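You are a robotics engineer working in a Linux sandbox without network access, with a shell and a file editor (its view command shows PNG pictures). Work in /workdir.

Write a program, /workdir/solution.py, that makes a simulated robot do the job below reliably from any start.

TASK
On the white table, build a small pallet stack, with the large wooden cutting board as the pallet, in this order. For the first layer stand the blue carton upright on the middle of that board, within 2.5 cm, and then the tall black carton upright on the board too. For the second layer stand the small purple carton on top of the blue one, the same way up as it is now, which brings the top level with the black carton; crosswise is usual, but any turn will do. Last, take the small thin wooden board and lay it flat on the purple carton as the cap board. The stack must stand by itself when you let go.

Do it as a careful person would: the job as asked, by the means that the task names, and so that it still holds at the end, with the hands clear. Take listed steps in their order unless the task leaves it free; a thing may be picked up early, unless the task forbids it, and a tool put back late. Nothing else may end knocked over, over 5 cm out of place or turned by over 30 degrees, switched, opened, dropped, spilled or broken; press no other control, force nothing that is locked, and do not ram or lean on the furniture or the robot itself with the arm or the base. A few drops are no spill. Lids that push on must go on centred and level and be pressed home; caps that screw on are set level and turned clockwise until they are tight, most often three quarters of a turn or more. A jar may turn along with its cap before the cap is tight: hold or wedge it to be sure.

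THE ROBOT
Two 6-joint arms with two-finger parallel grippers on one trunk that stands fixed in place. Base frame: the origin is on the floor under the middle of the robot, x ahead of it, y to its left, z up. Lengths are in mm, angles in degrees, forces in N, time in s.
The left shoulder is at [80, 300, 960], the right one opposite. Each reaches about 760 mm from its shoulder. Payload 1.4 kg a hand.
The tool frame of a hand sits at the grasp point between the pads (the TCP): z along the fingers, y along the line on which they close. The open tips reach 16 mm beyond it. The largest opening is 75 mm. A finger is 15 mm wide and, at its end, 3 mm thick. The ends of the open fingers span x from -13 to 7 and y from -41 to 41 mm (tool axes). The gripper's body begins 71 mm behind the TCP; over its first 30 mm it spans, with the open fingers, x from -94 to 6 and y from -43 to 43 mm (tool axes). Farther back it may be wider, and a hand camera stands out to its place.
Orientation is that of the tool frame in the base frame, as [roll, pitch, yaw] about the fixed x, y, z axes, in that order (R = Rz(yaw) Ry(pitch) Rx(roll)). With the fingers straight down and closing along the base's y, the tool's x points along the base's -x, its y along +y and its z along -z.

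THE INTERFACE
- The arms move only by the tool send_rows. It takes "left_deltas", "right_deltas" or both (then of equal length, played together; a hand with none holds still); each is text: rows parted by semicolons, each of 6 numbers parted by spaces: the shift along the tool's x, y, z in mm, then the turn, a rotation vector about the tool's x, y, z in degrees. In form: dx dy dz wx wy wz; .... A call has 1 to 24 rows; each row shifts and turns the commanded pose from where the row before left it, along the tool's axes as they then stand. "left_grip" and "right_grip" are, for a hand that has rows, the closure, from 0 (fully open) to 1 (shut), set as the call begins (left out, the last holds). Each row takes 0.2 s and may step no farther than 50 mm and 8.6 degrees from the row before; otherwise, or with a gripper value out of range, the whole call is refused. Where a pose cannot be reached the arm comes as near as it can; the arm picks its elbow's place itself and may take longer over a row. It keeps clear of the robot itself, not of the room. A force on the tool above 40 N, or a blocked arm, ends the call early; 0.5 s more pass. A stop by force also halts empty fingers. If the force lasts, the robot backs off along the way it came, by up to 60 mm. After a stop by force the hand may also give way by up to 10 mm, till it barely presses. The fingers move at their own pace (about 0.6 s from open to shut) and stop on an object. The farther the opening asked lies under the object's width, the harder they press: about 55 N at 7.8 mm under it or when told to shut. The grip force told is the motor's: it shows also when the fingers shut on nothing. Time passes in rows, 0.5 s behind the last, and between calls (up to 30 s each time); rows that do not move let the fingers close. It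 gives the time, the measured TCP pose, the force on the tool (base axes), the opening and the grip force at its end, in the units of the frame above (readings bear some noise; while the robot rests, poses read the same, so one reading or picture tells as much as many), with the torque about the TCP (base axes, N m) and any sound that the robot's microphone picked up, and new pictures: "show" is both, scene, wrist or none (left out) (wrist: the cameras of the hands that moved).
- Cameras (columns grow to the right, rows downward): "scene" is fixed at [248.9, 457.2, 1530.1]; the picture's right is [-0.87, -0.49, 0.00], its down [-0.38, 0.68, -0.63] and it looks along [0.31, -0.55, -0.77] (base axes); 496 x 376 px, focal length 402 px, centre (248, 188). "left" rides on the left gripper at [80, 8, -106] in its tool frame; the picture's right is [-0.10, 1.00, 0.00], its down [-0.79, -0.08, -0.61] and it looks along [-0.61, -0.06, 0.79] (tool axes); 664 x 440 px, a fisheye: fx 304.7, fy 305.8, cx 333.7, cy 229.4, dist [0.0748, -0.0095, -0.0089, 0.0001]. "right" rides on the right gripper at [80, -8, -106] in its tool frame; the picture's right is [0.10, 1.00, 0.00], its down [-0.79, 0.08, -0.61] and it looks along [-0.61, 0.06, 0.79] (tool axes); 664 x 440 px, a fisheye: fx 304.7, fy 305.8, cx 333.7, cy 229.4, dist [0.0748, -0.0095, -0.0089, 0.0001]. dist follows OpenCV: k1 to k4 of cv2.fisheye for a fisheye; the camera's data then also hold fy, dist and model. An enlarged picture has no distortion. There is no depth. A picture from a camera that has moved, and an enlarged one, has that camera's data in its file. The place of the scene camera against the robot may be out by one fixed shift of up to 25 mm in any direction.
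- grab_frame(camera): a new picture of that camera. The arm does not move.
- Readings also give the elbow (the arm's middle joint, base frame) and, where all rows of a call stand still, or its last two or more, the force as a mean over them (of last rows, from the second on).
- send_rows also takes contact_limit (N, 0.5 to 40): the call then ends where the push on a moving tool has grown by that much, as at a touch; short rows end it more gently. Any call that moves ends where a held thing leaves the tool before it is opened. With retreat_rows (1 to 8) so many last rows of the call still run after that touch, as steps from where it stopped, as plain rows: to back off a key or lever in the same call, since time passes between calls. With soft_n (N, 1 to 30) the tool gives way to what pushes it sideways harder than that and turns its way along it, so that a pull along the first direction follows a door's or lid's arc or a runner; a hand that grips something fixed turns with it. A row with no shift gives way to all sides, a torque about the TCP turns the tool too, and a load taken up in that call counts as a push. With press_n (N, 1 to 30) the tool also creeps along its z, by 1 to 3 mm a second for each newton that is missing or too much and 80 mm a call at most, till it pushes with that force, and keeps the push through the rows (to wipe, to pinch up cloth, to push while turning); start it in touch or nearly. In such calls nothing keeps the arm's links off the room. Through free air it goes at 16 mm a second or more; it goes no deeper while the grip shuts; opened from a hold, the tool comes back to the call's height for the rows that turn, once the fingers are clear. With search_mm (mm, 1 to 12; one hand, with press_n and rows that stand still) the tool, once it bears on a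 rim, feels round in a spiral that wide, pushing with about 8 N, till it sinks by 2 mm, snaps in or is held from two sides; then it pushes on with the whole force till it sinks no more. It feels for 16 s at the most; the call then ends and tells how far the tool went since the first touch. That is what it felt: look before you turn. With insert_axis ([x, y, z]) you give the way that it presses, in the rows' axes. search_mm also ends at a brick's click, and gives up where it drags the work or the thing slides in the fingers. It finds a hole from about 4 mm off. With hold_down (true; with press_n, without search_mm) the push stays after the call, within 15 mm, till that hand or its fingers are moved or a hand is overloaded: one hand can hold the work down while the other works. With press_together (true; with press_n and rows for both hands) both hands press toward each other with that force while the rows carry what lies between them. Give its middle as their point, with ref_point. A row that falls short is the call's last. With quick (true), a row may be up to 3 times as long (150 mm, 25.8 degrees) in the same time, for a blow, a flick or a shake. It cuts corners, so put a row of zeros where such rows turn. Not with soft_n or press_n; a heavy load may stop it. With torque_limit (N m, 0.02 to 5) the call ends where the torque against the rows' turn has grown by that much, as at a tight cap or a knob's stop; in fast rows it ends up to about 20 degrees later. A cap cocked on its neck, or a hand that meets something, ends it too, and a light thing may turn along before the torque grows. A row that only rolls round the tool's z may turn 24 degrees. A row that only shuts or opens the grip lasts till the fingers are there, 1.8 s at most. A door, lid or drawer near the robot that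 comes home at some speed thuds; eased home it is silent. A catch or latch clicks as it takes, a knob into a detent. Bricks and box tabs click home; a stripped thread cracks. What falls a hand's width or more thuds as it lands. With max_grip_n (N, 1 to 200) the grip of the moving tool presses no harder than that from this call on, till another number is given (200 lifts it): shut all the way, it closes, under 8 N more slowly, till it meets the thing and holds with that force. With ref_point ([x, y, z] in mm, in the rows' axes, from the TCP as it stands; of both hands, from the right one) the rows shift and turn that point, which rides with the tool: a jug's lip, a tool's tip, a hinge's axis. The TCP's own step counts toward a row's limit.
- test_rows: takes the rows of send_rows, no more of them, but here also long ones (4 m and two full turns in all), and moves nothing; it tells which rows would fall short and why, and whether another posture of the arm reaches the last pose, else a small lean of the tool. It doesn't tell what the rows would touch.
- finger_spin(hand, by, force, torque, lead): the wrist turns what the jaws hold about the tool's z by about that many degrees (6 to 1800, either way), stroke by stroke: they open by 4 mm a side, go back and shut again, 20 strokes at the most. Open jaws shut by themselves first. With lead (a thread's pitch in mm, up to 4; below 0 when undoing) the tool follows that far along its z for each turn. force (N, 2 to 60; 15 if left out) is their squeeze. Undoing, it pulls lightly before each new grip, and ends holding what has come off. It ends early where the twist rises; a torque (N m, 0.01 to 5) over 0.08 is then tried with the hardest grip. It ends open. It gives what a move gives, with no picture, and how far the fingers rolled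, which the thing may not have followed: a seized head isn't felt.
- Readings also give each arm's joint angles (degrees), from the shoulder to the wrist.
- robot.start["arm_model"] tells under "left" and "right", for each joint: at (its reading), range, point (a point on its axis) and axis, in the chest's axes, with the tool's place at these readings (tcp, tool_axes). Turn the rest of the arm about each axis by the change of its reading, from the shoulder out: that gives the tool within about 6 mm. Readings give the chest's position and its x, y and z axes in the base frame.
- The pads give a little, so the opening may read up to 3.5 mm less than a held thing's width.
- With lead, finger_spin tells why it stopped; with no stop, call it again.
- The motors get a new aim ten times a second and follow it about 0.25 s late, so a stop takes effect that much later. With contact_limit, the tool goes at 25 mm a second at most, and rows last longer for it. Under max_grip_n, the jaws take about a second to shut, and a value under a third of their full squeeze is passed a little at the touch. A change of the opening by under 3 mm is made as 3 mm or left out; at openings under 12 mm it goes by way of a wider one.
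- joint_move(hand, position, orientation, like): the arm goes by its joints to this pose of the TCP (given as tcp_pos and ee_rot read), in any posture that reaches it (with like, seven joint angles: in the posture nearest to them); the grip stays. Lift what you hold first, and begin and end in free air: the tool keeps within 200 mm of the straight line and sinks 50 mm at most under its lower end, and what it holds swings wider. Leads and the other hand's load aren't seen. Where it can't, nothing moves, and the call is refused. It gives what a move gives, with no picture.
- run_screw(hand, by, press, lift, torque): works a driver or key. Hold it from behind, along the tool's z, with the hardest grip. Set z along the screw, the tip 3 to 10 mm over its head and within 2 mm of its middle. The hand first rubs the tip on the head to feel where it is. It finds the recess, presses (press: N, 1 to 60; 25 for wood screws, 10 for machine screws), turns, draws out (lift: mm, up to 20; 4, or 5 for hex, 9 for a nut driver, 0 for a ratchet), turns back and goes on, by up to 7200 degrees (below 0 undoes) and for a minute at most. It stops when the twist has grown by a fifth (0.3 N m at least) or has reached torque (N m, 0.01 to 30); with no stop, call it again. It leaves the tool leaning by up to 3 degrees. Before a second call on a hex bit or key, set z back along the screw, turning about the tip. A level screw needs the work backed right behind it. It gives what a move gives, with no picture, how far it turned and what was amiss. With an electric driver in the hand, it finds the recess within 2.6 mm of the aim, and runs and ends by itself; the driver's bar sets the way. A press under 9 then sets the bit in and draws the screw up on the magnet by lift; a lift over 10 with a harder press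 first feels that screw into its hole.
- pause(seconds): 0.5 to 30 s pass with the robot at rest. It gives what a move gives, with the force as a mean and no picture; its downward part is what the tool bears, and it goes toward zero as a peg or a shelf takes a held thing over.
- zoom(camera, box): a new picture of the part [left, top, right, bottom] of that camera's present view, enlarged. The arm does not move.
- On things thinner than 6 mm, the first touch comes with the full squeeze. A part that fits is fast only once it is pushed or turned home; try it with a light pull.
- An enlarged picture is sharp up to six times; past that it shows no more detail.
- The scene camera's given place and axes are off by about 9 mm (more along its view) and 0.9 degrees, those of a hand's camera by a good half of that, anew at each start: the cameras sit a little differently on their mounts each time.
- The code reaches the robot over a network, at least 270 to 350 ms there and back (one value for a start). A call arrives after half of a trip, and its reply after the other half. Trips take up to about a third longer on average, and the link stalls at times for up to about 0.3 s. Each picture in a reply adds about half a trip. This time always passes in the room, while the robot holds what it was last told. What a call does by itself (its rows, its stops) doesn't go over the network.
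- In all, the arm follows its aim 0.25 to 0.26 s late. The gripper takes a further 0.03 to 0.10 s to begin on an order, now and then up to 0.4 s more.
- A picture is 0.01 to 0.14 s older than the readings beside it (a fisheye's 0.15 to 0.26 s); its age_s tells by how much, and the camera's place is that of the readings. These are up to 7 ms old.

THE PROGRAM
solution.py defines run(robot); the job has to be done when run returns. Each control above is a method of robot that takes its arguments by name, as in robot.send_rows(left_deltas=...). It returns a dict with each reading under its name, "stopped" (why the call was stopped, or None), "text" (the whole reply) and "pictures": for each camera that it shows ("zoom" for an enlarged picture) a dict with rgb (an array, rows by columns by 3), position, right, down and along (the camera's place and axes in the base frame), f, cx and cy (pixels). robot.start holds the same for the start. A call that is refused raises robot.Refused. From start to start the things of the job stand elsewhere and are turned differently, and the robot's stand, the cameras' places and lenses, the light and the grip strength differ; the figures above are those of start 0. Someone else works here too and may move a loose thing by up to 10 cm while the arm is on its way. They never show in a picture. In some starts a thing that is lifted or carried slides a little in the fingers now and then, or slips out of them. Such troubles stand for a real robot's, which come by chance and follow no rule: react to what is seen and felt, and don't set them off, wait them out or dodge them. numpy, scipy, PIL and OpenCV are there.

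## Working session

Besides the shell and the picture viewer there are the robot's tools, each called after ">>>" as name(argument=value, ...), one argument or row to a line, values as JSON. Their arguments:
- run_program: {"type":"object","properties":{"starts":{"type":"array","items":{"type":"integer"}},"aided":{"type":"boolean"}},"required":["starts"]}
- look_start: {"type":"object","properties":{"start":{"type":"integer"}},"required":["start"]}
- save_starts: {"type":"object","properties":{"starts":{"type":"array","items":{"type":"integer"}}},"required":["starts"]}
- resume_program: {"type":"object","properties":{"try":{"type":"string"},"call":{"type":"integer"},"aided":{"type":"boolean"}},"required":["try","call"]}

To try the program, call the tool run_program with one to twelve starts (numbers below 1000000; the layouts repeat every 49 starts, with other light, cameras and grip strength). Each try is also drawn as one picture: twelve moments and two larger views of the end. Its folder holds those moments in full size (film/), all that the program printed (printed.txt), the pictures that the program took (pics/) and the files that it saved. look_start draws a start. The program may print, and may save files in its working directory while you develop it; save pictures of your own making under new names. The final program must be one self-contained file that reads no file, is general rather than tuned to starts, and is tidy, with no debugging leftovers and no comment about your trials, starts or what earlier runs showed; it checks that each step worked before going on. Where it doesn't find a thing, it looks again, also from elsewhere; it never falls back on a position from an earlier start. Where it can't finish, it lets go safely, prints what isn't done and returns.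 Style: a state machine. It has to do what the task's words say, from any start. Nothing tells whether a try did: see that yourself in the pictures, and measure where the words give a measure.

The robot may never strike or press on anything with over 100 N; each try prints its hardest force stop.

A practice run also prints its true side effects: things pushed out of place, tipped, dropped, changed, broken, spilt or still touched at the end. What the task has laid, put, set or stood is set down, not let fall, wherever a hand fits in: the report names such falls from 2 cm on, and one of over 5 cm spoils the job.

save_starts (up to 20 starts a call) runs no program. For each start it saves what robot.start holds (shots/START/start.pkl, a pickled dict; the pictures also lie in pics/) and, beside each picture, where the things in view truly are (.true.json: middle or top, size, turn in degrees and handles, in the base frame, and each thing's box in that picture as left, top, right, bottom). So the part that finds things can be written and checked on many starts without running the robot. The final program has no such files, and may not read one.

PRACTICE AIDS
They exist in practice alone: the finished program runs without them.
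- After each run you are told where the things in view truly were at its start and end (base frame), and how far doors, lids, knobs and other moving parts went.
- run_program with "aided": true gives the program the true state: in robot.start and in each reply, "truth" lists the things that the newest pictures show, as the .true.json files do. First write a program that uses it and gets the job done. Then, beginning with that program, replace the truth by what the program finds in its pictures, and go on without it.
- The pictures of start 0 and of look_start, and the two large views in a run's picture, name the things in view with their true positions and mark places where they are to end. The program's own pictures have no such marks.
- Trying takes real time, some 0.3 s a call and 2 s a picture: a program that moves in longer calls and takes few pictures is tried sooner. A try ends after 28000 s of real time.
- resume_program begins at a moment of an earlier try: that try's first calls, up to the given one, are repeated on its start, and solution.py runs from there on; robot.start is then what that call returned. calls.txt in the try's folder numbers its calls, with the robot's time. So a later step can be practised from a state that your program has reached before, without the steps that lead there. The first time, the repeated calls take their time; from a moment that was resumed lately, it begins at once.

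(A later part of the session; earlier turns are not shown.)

```bash
cd /workdir; cat dev/p5_plan.py
```

```text
from p4_arm import *  #DEV
from scipy.sparse.csgraph import dijkstra


# ---------------------------------------------------------------- keeping clear

STEPS = ("blue", "black", "purple", "cap")
SUPPORT = {"blue": "pallet", "black": "pallet", "purple": "blue", "cap": "purple"}
BEARERS = {"pallet": ("table",), "tin": ("table",), "blue": ("table", "pallet"), "black": ("table", "pallet"),
           "purple": ("table", "pallet", "blue"), "cap": ("tin", "purple", "table", "pallet")}
OPENING = {"blue": 72.0, "black": FULL_OPENING, "purple": 58.0, "cap": 52.0}
HOVER = 20.0                    # how high a thing is held over what it leaves or is to stand on
SKINS = {name: SHAPES[name].skin() for name in STEPS}


def fixed_box(xs, ys, zs):
    low, high = np.transpose([xs, ys, zs])
    return block(*(high - low)), pose(p=(low + high) / 2)


STAND = [fixed_box((-150, 155), (-460, 460), (500, 875)), fixed_box((-100, 60), (-60, 60), (800, 1800))]
BESIDE_TABLE = [fixed_box((270, 900), (-1500, 1500), (-700, 1500)),         # the wall behind it
                fixed_box((-250, 250), (-350, 350), (-700, -20)),           # its own body
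                fixed_box((-400, 270), (-500, 1200), (-700, -50)),          # all that lies well under its top
                fixed_box((-270, 270), (-1200, -490), (-700, 145)),         # the rack to its right
                fixed_box((-270, 270), (-1200, -600), (-700, 700))]         # what stands on that rack
UNSEEN = [fixed_box((300, 1200), (-480, 400), (500, 965)), fixed_box((300, 1200), (-1000, 0), (500, 905))]


def watch_pose(side):
    """Where an idle hand waits: out of the way, with the table in view."""
    return pose(tool_axes(-33 * SIDES[side], 38), (300, 480 * SIDES[side], 1020))


def body_balls(arm, q, opening):
    """The arm and its hand at the joint readings q (..., 6), as balls."""
    T, points = arm.place(q)
    (hand, hand_radii), (links, link_radii) = hand_balls(opening), arm_balls(points)
    return np.concatenate([carry(T, hand), links], -2), np.r_[hand_radii, link_radii]


def gap(solids, centres, radii=0):
    """The least distance from each set of balls (..., k, 3) to the solids."""
    flat = np.ascontiguousarray(centres.reshape(-1, 3).T, np.float32)
    least = np.full(flat.shape[1], 500, np.float32)
    for solid, T in solids:
        A = inverse(T).astype(np.float32)
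        least = np.minimum(least, solid.distance(*(A[:3, :3] @ flat + A[:3, 3:])))
    return (least.reshape(centres.shape[:-1]) - radii).min(-1)


class Room:
    """What one arm has to keep clear of: the things at these places, the furniture, and the other arm."""

    def __init__(self, arm, idle, places):
        self.arm, self.places = arm, places
        self.solids = {name: (SHAPES[name], T) for name, T in places.items()}
        self.furniture = STAND + ([(s, places["table"] @ T) for s, T in BESIDE_TABLE] if places else UNSEEN)
        centres, radii = body_balls(idle, idle.joints(watch_pose(idle.side)), FULL_OPENING)
        self.furniture.append(fixed_box(*np.transpose([(centres - radii[:, None]).min(0), (centres + radii[:, None]).max(0)])))

    def without(self, *names):
        return [s for name, s in self.solids.items() if name not in names] + self.furniture

    def arm_gap(self, q, opening, ignore=None):
        return np.concatenate([np.zeros(0)] + [gap(self.without(ignore), *body_balls(self.arm, q[i:i + 100], opening))
                                               for i in range(0, len(q), 100)])

    def load_gap(self, name, poses):
        """The room round a carried thing. It may pass lower over the table and the pallet."""
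        skin = carry(poses, SKINS[name])
        return np.minimum(gap(self.without(name, "table", "pallet"), skin), 1.25 * gap([self.solids["table"], self.solids["pallet"]], skin))


# ---------------------------------------------------------------- routes

class Course:
    """The ways of an empty hand. Its states are joint readings."""

    WEIGHTS = np.array([9.0, 9.0, 7.0, 4.0, 3.5, 2.5])         # mm of travel for a unit of state

    def __init__(self, room):
        self.room, self.arm = room, room.arm

    def joints(self, states):
        return states

    def gaps(self, states, q):
        return self.room.arm_gap(q, self.arm.opening)

    def toll(self, states):
        return np.ones(len(states))

    def room_at(self, states):
        """The clearance in each state; far below zero where the arm can't take it."""
        q = self.joints(states)
        ok = joint_room(q) > -0.5
        room = np.full(len(states), -999.0)
        if ok.any():
            room[ok] = self.gaps(states[ok], q[ok])
        return room

    def between(self, a, b):
        return np.linspace(a, b, int(np.linalg.norm((b - a) * self.WEIGHTS) / 12) + 2)

    def escape(self, state, rng):
        """States that lead from this one up into the open."""
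        chain = [state]
        for _ in range(12):
            tries = chain[-1] + 32 * unit(rng.normal(size=(50, 6))) / self.WEIGHTS
            height = np.nan_to_num(skeleton(self.arm.side, self.joints(tries))[0][:, 2, 3])
            chain.append(tries[(np.minimum(self.room_at(tries), 40) + 0.2 * height).argmax()])
        return np.array(chain)

    def route(self, start, goals):
        """Waypoints from the start to one of the goals, with as much room as can be had; None if there are none."""
        ends = np.r_[[start], goals]
        room = self.room_at(ends)
        rng = np.random.default_rng(0)
        outward = inward = None
        for margin in (35, 24, 14, 9):
            def passable(states):
                distance = np.linalg.norm((states[:, None] - ends) * self.WEIGHTS, axis=2)
                return self.room_at(states) >= np.minimum(margin, (np.maximum(room, -30) - 2 + margin / 250 * distance).min(1))

            def sound(a, b):
                states = self.between(a, b)
                return np.abs(np.diff(self.joints(states), axis=0)).max() < 14 and passable(states[1:]).all()

            for goal in ends[1:]:
                if sound(start, goal):
                    return [start, goal]
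            if outward is None:
                outward, inward = self.escape(start, rng), np.concatenate([self.escape(goal, rng) for goal in goals])
            t = rng.uniform(-0.3, 1.3, (700, 1)).clip(0, 1)
            samples = (1 - t) * rng.choice(outward, 700) + t * rng.choice(inward, 700)
            samples += rng.normal(size=samples.shape) * rng.choice([8, 25, 60], (700, 1)) / self.WEIGHTS
            samples = np.r_[outward[1:], inward[1:], samples]
            found = self.cheapest(np.r_[ends, samples[passable(samples)][:230]], len(ends), sound)
            if found is not None:
                return found
        return None

    def cheapest(self, nodes, ends, sound):
        """The cheapest chain of sound links from node 0 to one of the other ends. Links are tested as they come up."""
        toll = self.toll(nodes)
        length = np.linalg.norm((nodes[:, None] - nodes) * self.WEIGHTS, axis=2)
        cost = (length + length ** 2 / 1500) * (toll[:, None] + toll) / 2 + 60
        tested = set()
        for _ in range(400):
            total, previous = dijkstra(cost, indices=0, return_predecessors=True)
            chain = [1 + int(total[1:ends].argmin())]
            if np.isinf(total[chain[0]]):
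                break
            while chain[0]:
                chain.insert(0, int(previous[chain[0]]))
            links = [link for link in zip(chain, chain[1:]) if link not in tested]
            tested.update(links)
            broken = [(a, b) for a, b in links if not sound(nodes[a], nodes[b])]
            for a, b in broken:
                cost[a, b] = cost[b, a] = np.inf
            if not broken:
                return list(nodes[chain])
        return None


class LoadedCourse(Course):
    """The ways of a hand that carries a thing, upright and low. Its states are the thing's place, yaw and lean."""

    WEIGHTS = np.array([1.0, 1.0, 1.0, 2.5, 20.0, 20.0])

    def __init__(self, room, name, grasp):
        super().__init__(room)
        self.name, self.grasp = name, grasp

    @staticmethod
    def poses(states):
        return pose(turn(2, states[:, 3]) @ turn(1, states[:, 4]) @ turn(0, states[:, 5]), states[:, :3])

    @staticmethod
    def state(T):
        return np.r_[T[:3, 3], Rotation.from_matrix(T[:3, :3]).as_euler("ZYX", degrees=True)]

    def joints(self, states):
        return self.arm.joints(self.poses(states) @ self.grasp)

    def gaps(self, states, q):
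        return np.minimum(self.room.arm_gap(q, self.arm.opening, self.name), self.room.load_gap(self.name, self.poses(states)))

    def toll(self, states):
        return 1 + (states[:, 2] - states[:, 2].min()) / 80 + np.hypot(states[:, 4], states[:, 5]) / 10

    def route_between(self, start, goal):
        """Waypoints from one pose of the thing to another, turning it either way round."""
        start, goal = self.state(start), self.state(goal)
        swing = (goal[3] - start[3] + 180) % 360 - 180
        swings = [swing] + ([swing - 360 * np.sign(swing)] if abs(swing) > 90 else [])
        return self.route(start, [np.r_[goal[:3], start[3] + s, goal[4:]] for s in swings])


# ---------------------------------------------------------------- grasps

def carton_grasps(name, depth, offsets):
    """Tool poses on a carton, across its narrow side, and what each costs."""
    options = grid((0, 180), range(-50, 81, 10), offsets)
    heading, tilt, back = options.T
    places = (turn(2, heading) @ np.c_[-back, 0 * back, 0 * back + SHAPES[name].half[2] - depth][..., None])[..., 0]
    return pose(tool_axes(heading, tilt), places), ((tilt - 15) / 55) ** 2 + (back / 12) ** 2


def board_grasps(name, inset):
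    """Level tool poses round a board's rim, with one finger above it and one below, and what each costs."""
    x, y = SHAPES[name].half[:2] - inset
    poses, costs = [], []
    for p in np.unique(mirrored([(x, 0, 0), (x, y / 2, 0), (x, y, 0), (0.7 * x, y, 0), (0, y, 0)]) + 0.0, axis=0):
        for heading in range(0, 360, 10):
            ahead, aside, _ = -p @ turn(2, heading)
            if ahead > 0.6 * abs(aside):
                poses += [pose(tool_axes(heading, 90, roll), p) for roll in (90, -90)]
                costs += 2 * [(ahead / 90) ** 2 + (aside / 35) ** 2]
    return np.array(poses), np.array(costs)


def body_gap(name, poses):
    """How far all of the hand but its fingers stays from a thing, for tool poses in the thing's frame."""
    centres, radii = hand_balls(OPENING[name])
    return gap([(SHAPES[name], np.eye(4))], carry(poses, centres[radii > 0]), radii[radii > 0])


def roomy(name, poses, costs):
    ok = body_gap(name, poses) > 7
    return poses[ok], costs[ok]


GRASPS = {"blue": roomy("blue", *carton_grasps("blue", 24, (0, 12, 24))),
          "black": roomy("black", *carton_grasps("black", 42, (0, 15))),
          "purple": roomy("purple", *carton_grasps("purple", 18, (-30, -15, 0, 15, 30))),
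          "cap": roomy("cap", *board_grasps("cap", 22))}


def entries(name, grasps):
    """For each grasp, the ways for the open hand to come in, in the thing's frame: the tool's pose there (g, w), the
    shift from there to where the fingers are clear (g, w), and the costs. On a board the tool may dip a little."""
    slant, dip = grid((0, -55, 45), (0, 5, 10) if name == "cap" else (0,)).T
    R = grasps[:, None, :3, :3]
    inner = grasps[:, None] @ pose(turn(0, dip * np.sign(grasps[:, 2, 1])[:, None]))
    ways = R @ np.c_[np.sin(np.radians(slant)), 0 * slant, -np.cos(np.radians(slant))][..., None]
    lengths = np.arange(20.0, 131, 10)
    slid = pose(R[:, :, None], grasps[:, None, None, :3, 3] + ways[:, :, None, :, 0] * lengths[:, None])
    blade = finger_points(0, 1)
    clear = gap([(SHAPES[name], np.eye(4))], carry(slid, blade[blade[:, 1] == 0])) > 14
    clear &= np.logical_and.accumulate(body_gap(name, slid) > np.minimum(body_gap(name, grasps) - 1, 4)[:, None, None], 2)
    costs = np.where(clear.any(2), 0.3 * (slant != 0) + (dip / 5) ** 2 / 2 + lengths[clear.argmax(2)] / 100, np.inf)
    return inner, ways[..., 0] * lengths[clear.argmax(2)][..., None], costs


def shortfall(value, least, ample, scale):
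    """A cost that begins under an ample value and is infinite under the least."""
    return np.where(value < least, np.inf, (np.maximum(ample - value, 0) / scale) ** 2)


def berths(room, name, poses, grasps):
    """The cheapest way in to each grasp of a thing at each pose: its cost, and the tool's inner and outer pose."""
    inner, way, cost = entries(name, grasps)
    stages = np.stack([shifted(inner, f * way) for f in (0, 1, 0.5)], 2)
    T = poses[None, :, None, None] @ stages[:, None]
    T = np.concatenate([T, shifted(T[:, :, :, :1], HOVER * UP)], 3)
    q = room.arm.joints(T)
    cost = cost[:, None] + shortfall(joint_room(q).min(3), 2, 12, 6)
    for stage in range(4):
        live = np.isfinite(cost)
        cost[live] += 0.35 * shortfall(room.arm_gap(q[live][:, stage], OPENING[name], name), 5, 28, 8)
    best = np.take_along_axis(T, cost.argmin(2)[:, :, None, None, None, None], 2)[:, :, 0]
    return cost.min(2), best[:, :, 0], best[:, :, 1]


# ---------------------------------------------------------------- places

def standing(name, support, T, x, y, yaw):
    """Poses of a thing upright on a support at pose T, at these places and turns in the support's axes."""
    level = pose(turn(2, yaw_of(T)), T[:3, 3])
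    return level @ pose(turn(2, yaw), np.stack(np.broadcast_arrays(x, y, SHAPES[support].half[2] + SHAPES[name].half[2]), -1))


def top_of(name, T):
    return carry(T, SHAPES[name].corners)[:, 2].max()


def bearer_of(name, T, places):
    """The thing on which one at pose T rests: the highest under its middle."""
    under = [n for n in BEARERS[name] if n in places and top_of(n, places[n]) < T[2, 3] + 3
             and (np.abs(carry(inverse(places[n]), T[None, :3, 3])[0, :2]) < SHAPES[n].half[:2]).all()]
    return max(under, key=lambda n: top_of(n, places[n]), default="table")


def resting(name, inner, grasp, bearer, T):
    """The inner tool pose, raised so far that the thing in its grasp just rests on its bearer at pose T."""
    corners = carry(grasp @ inverse(inner) @ T, SHAPES[bearer].corners)
    return shifted(inner, (corners[:, 2].max() + SHAPES[name].half[2]) * UP) if name == "cap" else inner


def footprint(name, yaw):
    """Half the extent in x and y of a thing that is turned by yaw."""
    return np.abs(turn(2, yaw)[..., :2, :2]) @ SHAPES[name].half[:2]


def stack_spots(name, places):
    """The poses in which a thing may join the stack, and what each costs."""
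    support = SUPPORT[name]
    if name == "black":
        u, v, yaw = grid((-1, -0.6, 0, 0.6, 1), (-1, 0, 1), range(0, 360, 15)).T
        x, y = (np.c_[u, v] * (SHAPES[support].half[:2] - 15 - footprint(name, yaw))).T
        poses = standing(name, support, places[support], x, y, yaw)
        to_left = (poses[:, 1, 3] - places[support][1, 3]) / 100
        return poses, shortfall(np.hypot(x, y), 60, 110, 25) + 0.6 * (yaw % 90 > 0) + 0.5 * (1 - to_left)
    offsets = [(0, 0)] + ([(12, 0), (-12, 0), (0, 12), (0, -12)] if name == "blue" else [])
    x, y, yaw = np.array([(*offset, a) for offset in offsets for a in range(0, 360, 10 if name == "cap" else 15)], float).T
    return standing(name, support, places[support], x, y, yaw), np.hypot(x, y) / 3 + 0.4 * (yaw % 90 > 0)


def waiting_spots(name, places):
    """Poses in which a thing may wait, and what each costs: a carton on the table, the first also on the pallet,
    and the cap board elsewhere on its tin."""
    if name == "cap":
        bearing, yaw = grid(range(0, 360, 45), range(0, 360, 15)).T
        spots = [standing(name, "tin", places["tin"], *(22 * turn(2, bearing)[:, :2, 0].T), yaw)]
    else:
        spots = []
        for support in ("table", "pallet") if name == STEPS[0] else ("table",):
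            x, y = SHAPES[support].half[:2] - np.hypot(*SHAPES[name].half[:2]) - 8
            spread = grid(np.linspace(-x, x, int(x / 22) + 1), np.linspace(-y, y, int(y / 22) + 2), range(0, 360, 30))
            poses = standing(name, support, places[support], *spread.T)
            spots.append(poses[(support == "pallet") | (gap([(SHAPES["pallet"], places["pallet"])], carry(poses, SKINS[name])) > 12)])
    poses = np.concatenate(spots)
    return poses, np.linalg.norm(poses[:, :3, 3] - places[name][:3, 3], axis=1) / 200


def crowding(name, poses, places):
    """The cost of other things being near a thing at each of these poses; what lies under it doesn't count."""
    under = (name, "table", "pallet", SUPPORT[name]) + (("tin",) if name == "cap" else ())
    room = gap([(SHAPES[n], T) for n, T in places.items() if n not in under], carry(poses, SKINS[name]))
    return shortfall(room, 5, 16, 5) if name == "cap" else shortfall(room, 12, 30, 10)


class Move:
    """One thing taken by one arm in one grasp to one pose, on the stack or aside."""

    def __init__(self, cost, side, name, grasp, target, serves):
        self.cost, self.side, self.name, self.grasp, self.target = cost, side, name, grasp, target
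        self.serves = serves            # for a move aside, the thing for which it makes way


class Planner:
    """Chooses arms, grasps and places."""

    def __init__(self, arms):
        self.arms = arms

    def room(self, side, places):
        return Room(self.arms[side], self.arms[other(side)], places)

    def berth(self, side, name, T, grasp, places):
        """The cost, the inner and the outer tool pose for one grasp of a thing at pose T."""
        return [x[0, 0] for x in berths(self.room(side, places), name, T[None], grasp[None])]

    def picks(self, side, name, places):
        """The best grasps of a thing where it stands, and their costs."""
        grasps, costs = GRASPS[name]
        costs = costs + berths(self.room(side, places), name, places[name][None], grasps)[0][:, 0]
        best = np.argsort(costs)[:min(24, np.isfinite(costs).sum())]
        return grasps[best], costs[best]

    def moves(self, name, places, poses, costs, held=None, serves=None):
        """The ways to bring a thing to these poses, cheapest first. held is (side, grasp) once it is in a hand."""
        costs = costs + crowding(name, poses, places)
        poses, costs = poses[np.isfinite(costs)], costs[np.isfinite(costs)]
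        found = []
        for side in [held[0]] if held else SIDES:
            grasps, picks = (held[1][None], np.zeros(1)) if held else self.picks(side, name, places)
            if len(grasps) and len(poses):
                total = picks[:, None] + costs + berths(self.room(side, places), name, poses, grasps)[0]
                found += [Move(total[g, p], side, name, grasps[g], poses[p], serves) for p, g in enumerate(total.argmin(0))
                          if np.isfinite(total[g, p])]
        return sorted(found, key=lambda move: move.cost)

    def stackings(self, name, places, held=None):
        return self.moves(name, places, *stack_spots(name, places), held)

    def outlook(self, steps, places):
        """What these steps would cost, each done in its cheapest way; one that has no way counts much."""
        total = 0.0
        for name in steps:
            moves = self.stackings(name, places)
            total += moves[0].cost if moves else 60
            places = {**places, name: moves[0].target if moves else stack_spots(name, places)[0][0]}
        return total

    def ranked(self, moves, steps, places, count):
        """The cheapest few moves that differ in their targets, in the order of their cost with the steps that follow."""
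        few = []
        for move in moves:
            alike = [apart(move.target, m.target) for m in few if m.side == move.side]
            if len(few) < count and not any(d < 45 and (a < 25 or move.name == "black") for d, a in alike):
                few.append(move)
        for move in few:
            move.cost += self.outlook(steps, {**places, move.name: move.target})
        return sorted(few, key=lambda move: move.cost)

    def direct(self, name, places, held=None):
        """The best moves of a thing onto the stack."""
        later = STEPS[STEPS.index(name) + 1:] if name != STEPS[0] else ()
        return self.ranked(self.stackings(name, places, held), later, places, 6)

    def options(self, name, places):
        """The moves toward stacking a thing, best first. Where the direct way is tight, making room may come first."""
        first = STEPS.index(name)
        if self.outlook([name], places) < 7:
            yield from self.direct(name, places)
        detours = self.detours(name, places)
        usual = {n: self.outlook(STEPS[first:STEPS.index(n) + 1], places) for n in {move.name for move in detours}}
        yield from (move for move in detours if move.cost + 2 < usual[move.name])
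        yield from self.direct(name, places)
        yield from detours

    def detours(self, name, places):
        """The best moves aside, of the thing itself or of one in its way, after which the thing can be stacked."""
        found = [move for mover in STEPS[STEPS.index(name):] for move in self.asides(mover, name, places)]
        return sorted(found, key=lambda move: move.cost)

    def asides(self, mover, name, places, held=None):
        poses, costs = waiting_spots(mover, places)
        if mover != name:
            costs = costs + self.hindrance(mover, poses, name, places)
        if mover != "cap" or mover == name:
            live = np.isfinite(costs + crowding(mover, poses, places))
            poses, costs = poses[live], costs[live] + self.onward(mover, poses[live], places)
        best = np.argsort(costs)[:min(300, np.isfinite(costs).sum())]
        moves = self.moves(mover, places, poses[best], costs[best], held, name) if len(best) else []
        return [move for move in self.ranked(moves, STEPS[STEPS.index(name):STEPS.index(mover) + 1], places, 5) if move.cost < 60]

    def hindrance(self, mover, spots, name, places):
        """What stacking the named thing would cost with another one at each of these spots."""
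        rest = {n: T for n, T in places.items() if n != mover}
        best = np.full(len(spots), np.inf)
        for side in SIDES:
            grasps, picks = self.picks(side, name, rest)
            if len(grasps):
                room, (poses, costs) = self.room(side, rest), stack_spots(name, rest)
                picks = picks + (costs + berths(room, name, poses, grasps)[0]).min(1)
                _, inner, outer = berths(room, name, rest[name][None], grasps)
                for g in np.flatnonzero(np.isfinite(picks)):
                    centres, radii = body_balls(room.arm, room.arm.joints(np.r_[inner[g], outer[g]]), OPENING[name])
                    near = gap([(SHAPES[mover], np.eye(4))], carry(inverse(spots), centres.reshape(-1, 3)), np.tile(radii, 2))
                    best = np.minimum(best, picks[g] + shortfall(near, 6, 45, 15))
        return best

    def onward(self, name, spots, places):
        """What it would cost to stack a thing from each of these spots."""
        poses, costs = stack_spots(name, places)
        costs = costs + crowding(name, poses, places)
        few = np.argsort(costs)[:60]
        grasps, own = GRASPS[name]
        grasps, own = grasps[own < 3], own[own < 3]
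        best = np.full(len(spots), np.inf)
        for side in SIDES if len(spots) else ():
            room = self.room(side, places)
            ends = own + (costs[few] + berths(room, name, poses[few], grasps)[0]).min(1)
            for g in np.argsort(ends)[:min(40 if name == "cap" else 10, np.isfinite(ends).sum())]:
                best = np.minimum(best, ends[g] + berths(room, name, spots, grasps[g:g + 1])[0][0])
        return best
```

```bash
cd /workdir; cat dev/p6_scene.py dev/p7_job.py
```

```text
from p5_plan import *  #DEV


# ---------------------------------------------------------------- where the things are

AT_REST = [1.5, 1.5, 0.2, 0.03, 0.03, 1.0]          # spreads of a frame's twist: shift, then turn
ROUGH = [15, 15, 0.2, 0.03, 0.03, 6]
IN_HAND = [3, 1.2, 3, 1.5, 4, 1.5]
WORK_ZONE = grid((300, 930), (-480, 360), (760, 900))


def enough(expected, found):
    return found > 0.42 * expected


def squared(name, T):
    """The nearest pose, in the tool frame, in which a thing lies flat and in the middle between the pads."""
    across = T[:3, 2 if name == "cap" else 1]
    T = nudged(T, np.r_[0, 0, 0, np.degrees(np.cross(across, [0, np.sign(across[1]), 0]))])
    return shifted(T, [0, -T[1, 3], 0])


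def search_starts(views, name, floors, near, reach, lying):
    """Poses from which to search for a thing: on these floors, within reach of a place, and where its colour shows."""
    rests = [np.eye(3)] + ([turn(0, 90), turn(1, 90)] if lying else [])
    poses = []
    for floor, T in floors:
        counts = np.ceil(SHAPES[floor].half[:2] / 50 - 0.01)
        cells = carry(T, grid(*[100 * (np.arange(n) - (n - 1) / 2) for n in counts], [SHAPES[floor].half[2]]))
        for cell in cells[np.linalg.norm(cells[:, :2] - near[:2], axis=1) < reach + 70]:
            for R in rests:
                middle = cell + np.abs(R[2]) @ SHAPES[name].half * UP
                if shows(views, name, middle, 50):
                    poses += [pose(turn(2, yaw) @ R, middle) for yaw in range(0, 1 if name == "tin" else 180, 15)]
    return poses


class Shot:
    """A hand camera's picture, and how the robot stood for it."""

    def __init__(self, arm, picture, arms):
        self.arm, self.picture, self.q = arm, picture, arm.q
        self.postures = [(a, a.q, a.opening) for a in arms.values()]
        self.hand = arm.expected_frame()
        self.view = View(picture, Frame(arm.mount, self.hand))


def hide_robot(view, postures, own=None):
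    """Mark in a view where the arms and hands are."""
    solids, centres, radii = [], [], []
    for arm, q, opening in postures:
        T, points = arm.place(q)
        solids += [(solid, view.camera.parent.T if arm is own else T) for solid in hand_solids(opening)]
        (links, link_radii), (hand, hand_radii) = arm_balls(points), hand_balls(opening)
        if arm is not own:
            centres += [links, carry(T, hand[-8:])]
            radii += [link_radii, hand_radii[-8:]]
    return view.mask_robot(solids, (np.concatenate(centres), np.concatenate(radii)))


class Scene:
    """The things on the table and in the hand, as the cameras show them."""

    def __init__(self, body):
        self.body, self.arms = body, body.arms
        self.things = {}
        self.held, self.holder = None, None
        self.lost = set()
        self.fixed = None

    def places(self):
        return {name: self.holder.hand() @ frame.T if name == self.held else frame.T for name, frame in self.things.items()}

    def take(self, name, arm, grasp):
        self.held, self.holder = name, arm
        self.things[name] = Frame(squared(name, inverse(grasp)))

    def grasp(self):
        return inverse(self.things[self.held].T)

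    def release(self):
        name, T = self.held, self.places()[self.held]
        self.held, self.holder = None, None
        self.put(name, T)

    def put(self, name, T):
        """Take a thing to rest near T, flat on its nearest face."""
        axis = np.abs(T[2, :3]).argmax()
        up = T[:3, axis] * np.sign(T[2, axis])
        tip = np.cross(up, UP)
        T = nudged(T, np.r_[0, 0, 0, unit(tip) * np.degrees(np.arcsin(min(np.linalg.norm(tip), 1)))])
        if name != "table":
            places = self.places()
            bearer = bearer_of(name, T, places)
            T[2, 3] = top_of(bearer, places[bearer]) + SHAPES[name].half[axis]
        self.things[name] = Frame(T).expect(ROUGH)

    def shoot(self, *arms):
        reply = self.body.send(**{arm.side + "_deltas": STILL for arm in arms}, show="wrist")
        return [Shot(arm, reply["pictures"][arm.side], self.arms) for arm in arms]

    def overview(self):
        """The fixed camera's view of the table, enlarged."""
        picture = self.body.robot.start["pictures"]["scene"]
        whole = View(picture, Frame(camera_pose(picture)))
        uv = whole.project(WORK_ZONE)
        box = np.r_[np.maximum(uv.min(0), 0), np.minimum(uv.max(0), whole.size)]
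        picture = self.body.robot.zoom(camera="scene", box=[int(v) for v in box])["pictures"]["zoom"]
        view = View(picture, Frame(camera_pose(picture)).expect([12, 12, 12, 0.9, 0.9, 0.9]))
        self.fixed = self.fixed or (view.camera, view.tint())
        view.camera, tint = self.fixed
        return hide_robot(view.balance(tint), [(arm, arm.q, arm.opening) for arm in self.arms.values()])

    def find(self, views, name, near=np.zeros(2), reach=np.inf, lying=False, bearers=None):
        """Search for a thing within reach of a place. True if it was found in a new pose."""
        floors = [(n, self.things[n].T) for n in bearers or BEARERS[name] if n in self.things and n != self.held]
        T = search(views, name, self.things, search_starts(views, name, floors, near, reach, lying))
        return T is not None and self.adopt(views, name, [T])

    def find_table(self, views):
        starts = [pose(p=(x, y, TABLE_TOP - SHAPES["table"].half[2])) for x in (520, 620, 720) for y in (-170, -70, 30)]
        T = search(views, "table", {}, starts)
        return T is not None and self.adopt(views, "table", [T])

    def find_cap(self, views):
        """The cap board hides the tin that bears it, so it is sought first, at the tin's height."""
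        floor = shifted(self.things["table"].T, 2 * SHAPES["tin"].half[2] * UP)
        T = search(views, "cap", self.things, search_starts(views, "cap", [("table", floor)], np.zeros(2), np.inf, False))
        if T is not None:
            self.put("tin", T)
            self.adopt(views, "cap", [T])

    def adopt(self, views, name, poses):
        """Fit a thing from each of these poses, and keep the best if its edges agree clearly better than the known pose's."""
        known = self.things.get(name)
        best = (max(1.15 * self.rating(views, name), 0) + 3 if known else 3, known)
        if name == "black":
            poses = poses + [T @ pose(turn(2, angle)) for T in poses for angle in (90, -20, 20)]
        for T in poses:
            self.put(name, T)
            fit(views, self.things, [self.things[name]], (9, 6, 4, 3), [name])
            best = max(best, (self.rating(views, name), self.things[name]), key=lambda option: option[0])
        self.things[name] = best[1]
        if best[1] is None:
            del self.things[name]
        return best[1] is not known

    def rating(self, views, name):
        expected, found = agreement(views, name, self.things)
        return found - 0.2 * expected

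    def survey(self, overview, shots):
        """Find all things and the errors of the arms, from the fixed camera's view and from shots of the open hands."""
        for arm in self.arms.values():
            own = [shot for shot in shots if shot.arm is arm]
            arm.tint = np.median([shot.view.tint() for shot in own], 0)
            arm.mount = calibrate_mount([shot.view.balance(arm.tint) for shot in own], arm.side, arm.mount)
            for shot in own:
                shot.view.camera = Frame(arm.mount, shot.hand)
                hide_robot(shot.view, shot.postures, arm)
        self.things = {}
        if not self.find_table([overview]):
            return False
        for name in ("pallet", "blue", "black", "purple"):
            self.find([overview], name, bearers=["table"])
        self.find_cap([overview])
        for shot in shots:
            realign(shot.view, self.things, shot.hand, 9)
            fit([shot.view], self.things, [shot.hand])
        views = [overview] + [shot.view for shot in shots]
        cameras = [overview.camera] + [shot.hand for shot in shots]
        fit(views, self.things, cameras + list(self.things.values()), (8, 5, 4))
        if "cap" not in self.things or not enough(*agreement(views, "cap", self.things)):
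            self.find_cap(views[1::2])
        for name in BEARERS:
            if name not in self.things or not enough(*agreement(views, name, self.things)):
                self.find(views[1::2], name)
        if "black" in self.things:
            self.adopt(views, "black", [self.things["black"].T])
        for shot in shots:
            if not self.aligned(shot.view):
                shot.hand.T = shot.hand.prior
                realign(shot.view, self.things, shot.hand, 9)
        information = fit(views, self.things, cameras + list(self.things.values()))
        good = [shot for shot in shots if self.aligned(shot.view)]
        for shot in good:
            shot.arm.learn(shot.q, shot.hand, information[shot.hand])
        self.lost = {name for name in BEARERS if name not in self.things}
        DEBUG("survey", self, shots, views)  #DEV
        return not self.lost and all(sum(shot.arm is arm for shot in good) > 1 for arm in self.arms.values())

    def aligned(self, view):
        return enough(*np.sum([agreement([view], name, self.things) for name in self.things if name != "table"], 0))

    def find_in_hand(self, views):
        """Search the slides and swings that a thing can make between the fingers, and keep what fits best."""
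        frame, hand = self.things[self.held], self.things[self.held].parent.T
        known = squared(self.held, frame.T)
        shifts = grid(np.arange(-42, 43, 3.5), [0], np.arange(-42, 43, 3.5))
        found = []
        for angle in (0, -4, 4, -8, 8, -13, 13, -19, 19, -26, 26, -34, 34, -43, 43):
            T = pose(turn(1, angle)) @ known
            scores = scan(views, self.held, self.things, hand @ T, shifts @ hand[:3, :3].T, 3)
            found.append((scores.max(), shifted(T, shifts[scores.argmax()])))
        ratings, poses = [], []
        for T in [known] + [T for _, T in sorted(found, key=lambda f: -f[0])[:3]]:
            fit(views, self.things, [frame.expect(IN_HAND, T)], (8, 5, 3), [self.held])
            ratings.append(self.rating(views, self.held) + (0 if poses else 2))
            poses.append(frame.T)
        frame.expect(IN_HAND, squared(self.held, poses[np.argmax(ratings)]))

    def doubtful(self, views, name, share):
        expected, found = agreement(views, name, self.things)
        return expected > 15 and found < share * expected

    def look(self):
        """Bring all poses up to date from the three cameras."""
        shots = self.shoot(*self.arms.values())
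        views = [hide_robot(shot.view.balance(shot.arm.tint), shot.postures, shot.arm) for shot in shots] + [self.overview()]
        for frame in self.things.values():
            frame.expect(AT_REST)
        if self.held:
            self.things[self.held].parent = next(shot.hand for shot in shots if shot.arm is self.holder)
            self.find_in_hand(views)
        loose = [name for name in self.things if name != "table"]

        def adjust():
            free = [shot.hand for shot in shots] + [self.things[name] for name in loose]
            for frame in free:
                frame.T = frame.prior
            return fit(views, self.things, free)

        information = adjust()
        for name in loose:
            if name != self.held and self.doubtful(views, name, 0.55):
                if self.find(views, name, self.things[name].T[:2, 3], 130):
                    self.things[name].expect(AT_REST)
                    information = adjust()
        self.lost = {name for name in loose if self.doubtful(views, name, 0.3)}
        for shot in shots:
            shot.arm.learn(shot.q, shot.hand, information[shot.hand])
        DEBUG("look", self, shots, views)  #DEV


DEBUG = lambda *a: None  #DEV
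from p6_scene import *  #DEV


# ---------------------------------------------------------------- the job

FAST, CARRY_SPEED, SLOW = 36.0, 18.0, 10.0          # the most mm in a row of 0.2 s
LEG = 5                                             # states of a route, some 12 mm apart, between two looks at a load
GRIP_FORCE = {"blue": 15.0, "black": 15.0, "purple": 15.0, "cap": 45.0}
WEIGHT = {"blue": 4.9, "black": 4.3, "purple": 5.6, "cap": 2.6}
WIDTH = {"blue": 50.0, "black": 60.0, "purple": 40.0, "cap": 10.0}
# Tool poses from which a hand surveys the table, as for the left one: x, y, z, heading, tilt.
VANTAGES = [(420, 300, 1025, -62, 30), (390, 200, 1030, -10, 22), (350, 20, 1020, 15, 30), (520, 170, 1060, -25, 45)]


def displacement(name, before, after):
    """How far apart the corners of a thing are in two poses."""
    return np.linalg.norm(carry(after, SHAPES[name].corners) - carry(before, SHAPES[name].corners), axis=1).max()


def moved(before, after):
    """The things that stand clearly elsewhere now."""
    return {name for name in after if name != "tin" and displacement(name, before[name], after[name]) > 12}


class Job:
    """The state machine. Each state is a method that gives the next one."""

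    def __init__(self, robot):
        self.body = Body(robot)
        self.arms = self.body.arms
        self.scene = Scene(self.body)
        self.planner = Planner(self.arms)
        self.move = self.course = self.way = None
        self.attempts = self.mishaps = 0

    def run(self):
        state = self.survey
        while state:
            LOG(state.__name__, self)  #DEV
            try:
                state = state()
            except Stopped as stop:
                print("Stopped:", stop)
                LOG("stopped " + str(stop), self)  #DEV
                self.mishaps += 1
                state = self.recover if self.mishaps < 8 and self.move else None

    # ---- helpers

    @property
    def arm(self):
        return self.arms[self.move.side]

    def travel(self, arm, T):
        """Take an empty hand to T. False if there is no way."""
        course = Course(self.planner.room(arm.side, self.scene.places()))
        route = course.route(arm.q, [arm.joints(T)])
        for a, b in zip(route or [], (route or [])[1:]):
            self.body.follow(arm, course.between(a, b), FAST)
        return route is not None

    def go_home(self, arm):
        return apart(arm.hand(), watch_pose(arm.side))[0] < 40 or self.travel(arm, watch_pose(arm.side))

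    def fault(self, name):
        """What keeps a thing from counting as stacked, or None."""
        places = self.scene.places()
        T, support = places[name], SUPPORT[name]
        if name in self.scene.lost:
            return "it is not to be seen"
        if name == self.scene.held or lean_of(T) > 5 or bearer_of(name, T, places) != support:
            return "it is not on the " + support
        offset = np.linalg.norm(T[:2, 3] - places[support][:2, 3])
        if name != "black" and offset > (20 if name == "blue" else 13):
            return "it is off the middle of the " + support
        return None

    def berth(self, T):
        return self.planner.berth(self.move.side, self.move.name, T, self.move.grasp, self.scene.places())

    def at_rest(self, T):
        """The tool pose at which the thing in its grasp rests at T."""
        places, name = self.scene.places(), self.move.name
        bearer = bearer_of(name, T, places)
        return resting(name, self.berth(T)[1], self.move.grasp, bearer, places[bearer])

    def find_way(self, move, start):
        """Plan how the thing goes from this pose to just over the move's target. False if there is no way."""
        self.move = move
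        self.course = LoadedCourse(self.planner.room(move.side, self.scene.places()), move.name, move.grasp)
        route = self.course.route_between(start, shifted(self.at_rest(move.target), HOVER * UP) @ inverse(move.grasp))
        self.way = route and np.concatenate([self.course.between(a, b)[1:] for a, b in zip(route, route[1:])])
        return route is not None

    def gripping(self):
        return abs(self.arm.opening - WIDTH[self.move.name] + 1) < 5

    def check_load(self):
        """Look at the load. True if it lies in the hand as the move expects."""
        if not self.gripping():
            raise Stopped("the %s has left the hand" % self.move.name)
        self.scene.look()
        return displacement(self.move.name, inverse(self.move.grasp), inverse(self.scene.grasp())) < 8

    # ---- states

    def survey(self):
        for arm in self.arms.values():
            if arm.hand()[2, 3] < 990:
                self.body.line(arm, pose(tool_axes(0, 15), np.r_[arm.hand()[:2, 3], 1005]), 22)
            self.go_home(arm)
        overview = self.scene.overview()
        shots = self.scene.shoot(*self.arms.values())
        for arm in self.arms.values():
            s = SIDES[arm.side]
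            for x, y, z, heading, tilt in VANTAGES:
                if self.travel(arm, pose(tool_axes(s * heading, tilt), (x, s * y, z))):
                    shots += self.scene.shoot(arm)
            self.go_home(arm)
        return self.choose if self.scene.survey(overview, shots) else None

    def choose(self):
        places = self.scene.places()
        name = next((n for n in STEPS if self.fault(n)), None)
        self.attempts += 1
        if name is None or self.attempts > 14 or self.scene.lost:
            return self.finish
        for move in self.planner.options(name, places):
            self.move = move
            if self.find_way(move, shifted(self.at_rest(places[move.name]), HOVER * UP) @ inverse(move.grasp)):
                return self.fetch
        return self.finish

    def fetch(self):
        name, before = self.move.name, self.scene.places()
        if not (self.go_home(self.arms[other(self.arm.side)]) and self.travel(self.arm, self.berth(before[name])[2])):
            return self.finish
        self.body.grip(self.arm, OPENING[name])
        self.scene.look()
        if moved(before, self.scene.places()) or self.scene.lost or np.isinf(self.berth(self.scene.places()[name])[0]):
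            return self.choose
        return self.enter

    def enter(self):
        name, before = self.move.name, self.scene.places()
        _, inner, outer = self.berth(before[name])
        way = twist_between(outer, inner)
        for share in (0.15, 0.5, 1):
            self.body.line(self.arm, nudged(outer, share * way), SLOW)
            self.body.settle(self.arm, nudged(outer, share * way), 2.5)
        self.scene.look()
        if name in moved(before, self.scene.places()):
            self.body.line(self.arm, outer, SLOW)
            return self.choose
        return self.grip

    def grip(self):
        name = self.move.name
        self.body.settle(self.arm, self.at_rest(self.scene.places()[name]), 2.0)
        self.body.grip(self.arm, 0, GRIP_FORCE[name])
        LOG("gripped", self)  #DEV
        if not self.gripping():
            raise Stopped("the fingers have missed the " + name)
        self.scene.take(name, self.arm, self.move.grasp if name == "cap" else inverse(self.scene.places()[name]) @ self.arm.hand())
        return self.lift

    def lift(self):
        start = self.arm.hand()
        self.arm.bear(WEIGHT[self.move.name], inverse(self.scene.grasp())[:3, 3])
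        for height in (HOVER / 2, HOVER + 4):
            self.body.line(self.arm, shifted(start, height * UP), SLOW / 2)
        self.check_load()
        return self.aim

    def aim(self):
        name, serves, places = self.move.name, self.move.serves, self.scene.places()
        held = (self.move.side, self.scene.grasp())
        for move in self.planner.asides(name, serves, places, held) if serves else self.planner.direct(name, places, held):
            if self.find_way(move, places[name]):
                return self.carry
        return self.finish

    def carry(self):
        before = self.scene.places()
        leg, self.way = self.way[:LEG], self.way[LEG:]
        self.body.follow(self.arm, np.r_[[self.arm.q], self.course.joints(leg)], CARRY_SPEED)
        if not self.check_load() or moved(before, self.scene.places()) - {self.move.name}:
            return self.aim
        return self.carry if len(self.way) else self.set_down

    def set_down(self):
        name, places = self.move.name, self.scene.places()
        bearer = bearer_of(name, self.move.target, places)
        on_bearer = inverse(self.course.room.places[bearer]) @ self.move.target
        for height in (8, -1):
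            self.move.grasp = self.scene.grasp()
            self.move.target = self.scene.places()[bearer] @ on_bearer
            T = shifted(self.at_rest(self.move.target), height * UP)
            self.body.line(self.arm, T, SLOW / 2)
            self.body.settle(self.arm, T, 2.5, 2 if height > 0 else 1)
            self.check_load()
        return self.let_go

    def let_go(self):
        _, inner, outer = self.berth(self.move.target)
        self.arm.bear(0)
        self.body.line(self.arm, self.arm.hand(), SLOW)
        LOG("unloaded", self)  #DEV
        self.body.grip(self.arm, OPENING[self.move.name])
        self.scene.release()
        LOG("released", self)  #DEV
        self.body.settle(self.arm, inner, 4.0, 1)
        self.body.line(self.arm, outer, SLOW)
        self.scene.look()
        return self.choose

    def recover(self):
        if self.scene.held and self.gripping():
            self.body.line(self.arm, shifted(self.arm.hand(), 12 * UP), SLOW / 2)
            self.scene.look()
            return self.aim
        if self.scene.held:
            self.scene.release()
        self.body.grip(self.arm, FULL_OPENING)
        self.arm.bear(0)
        self.body.line(self.arm, self.arm.hand() @ pose(p=(0, 0, -50)), SLOW)
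        self.scene.look()
        return self.choose

    def finish(self):
        if not self.scene.held:
            for arm in self.arms.values():
                self.go_home(arm)
            self.scene.look()
        for name in STEPS:
            print(name, self.fault(name) or "is stacked")
        return None


LOG = lambda *a: None  #DEV


def run(robot):
    Job(robot).run()
```

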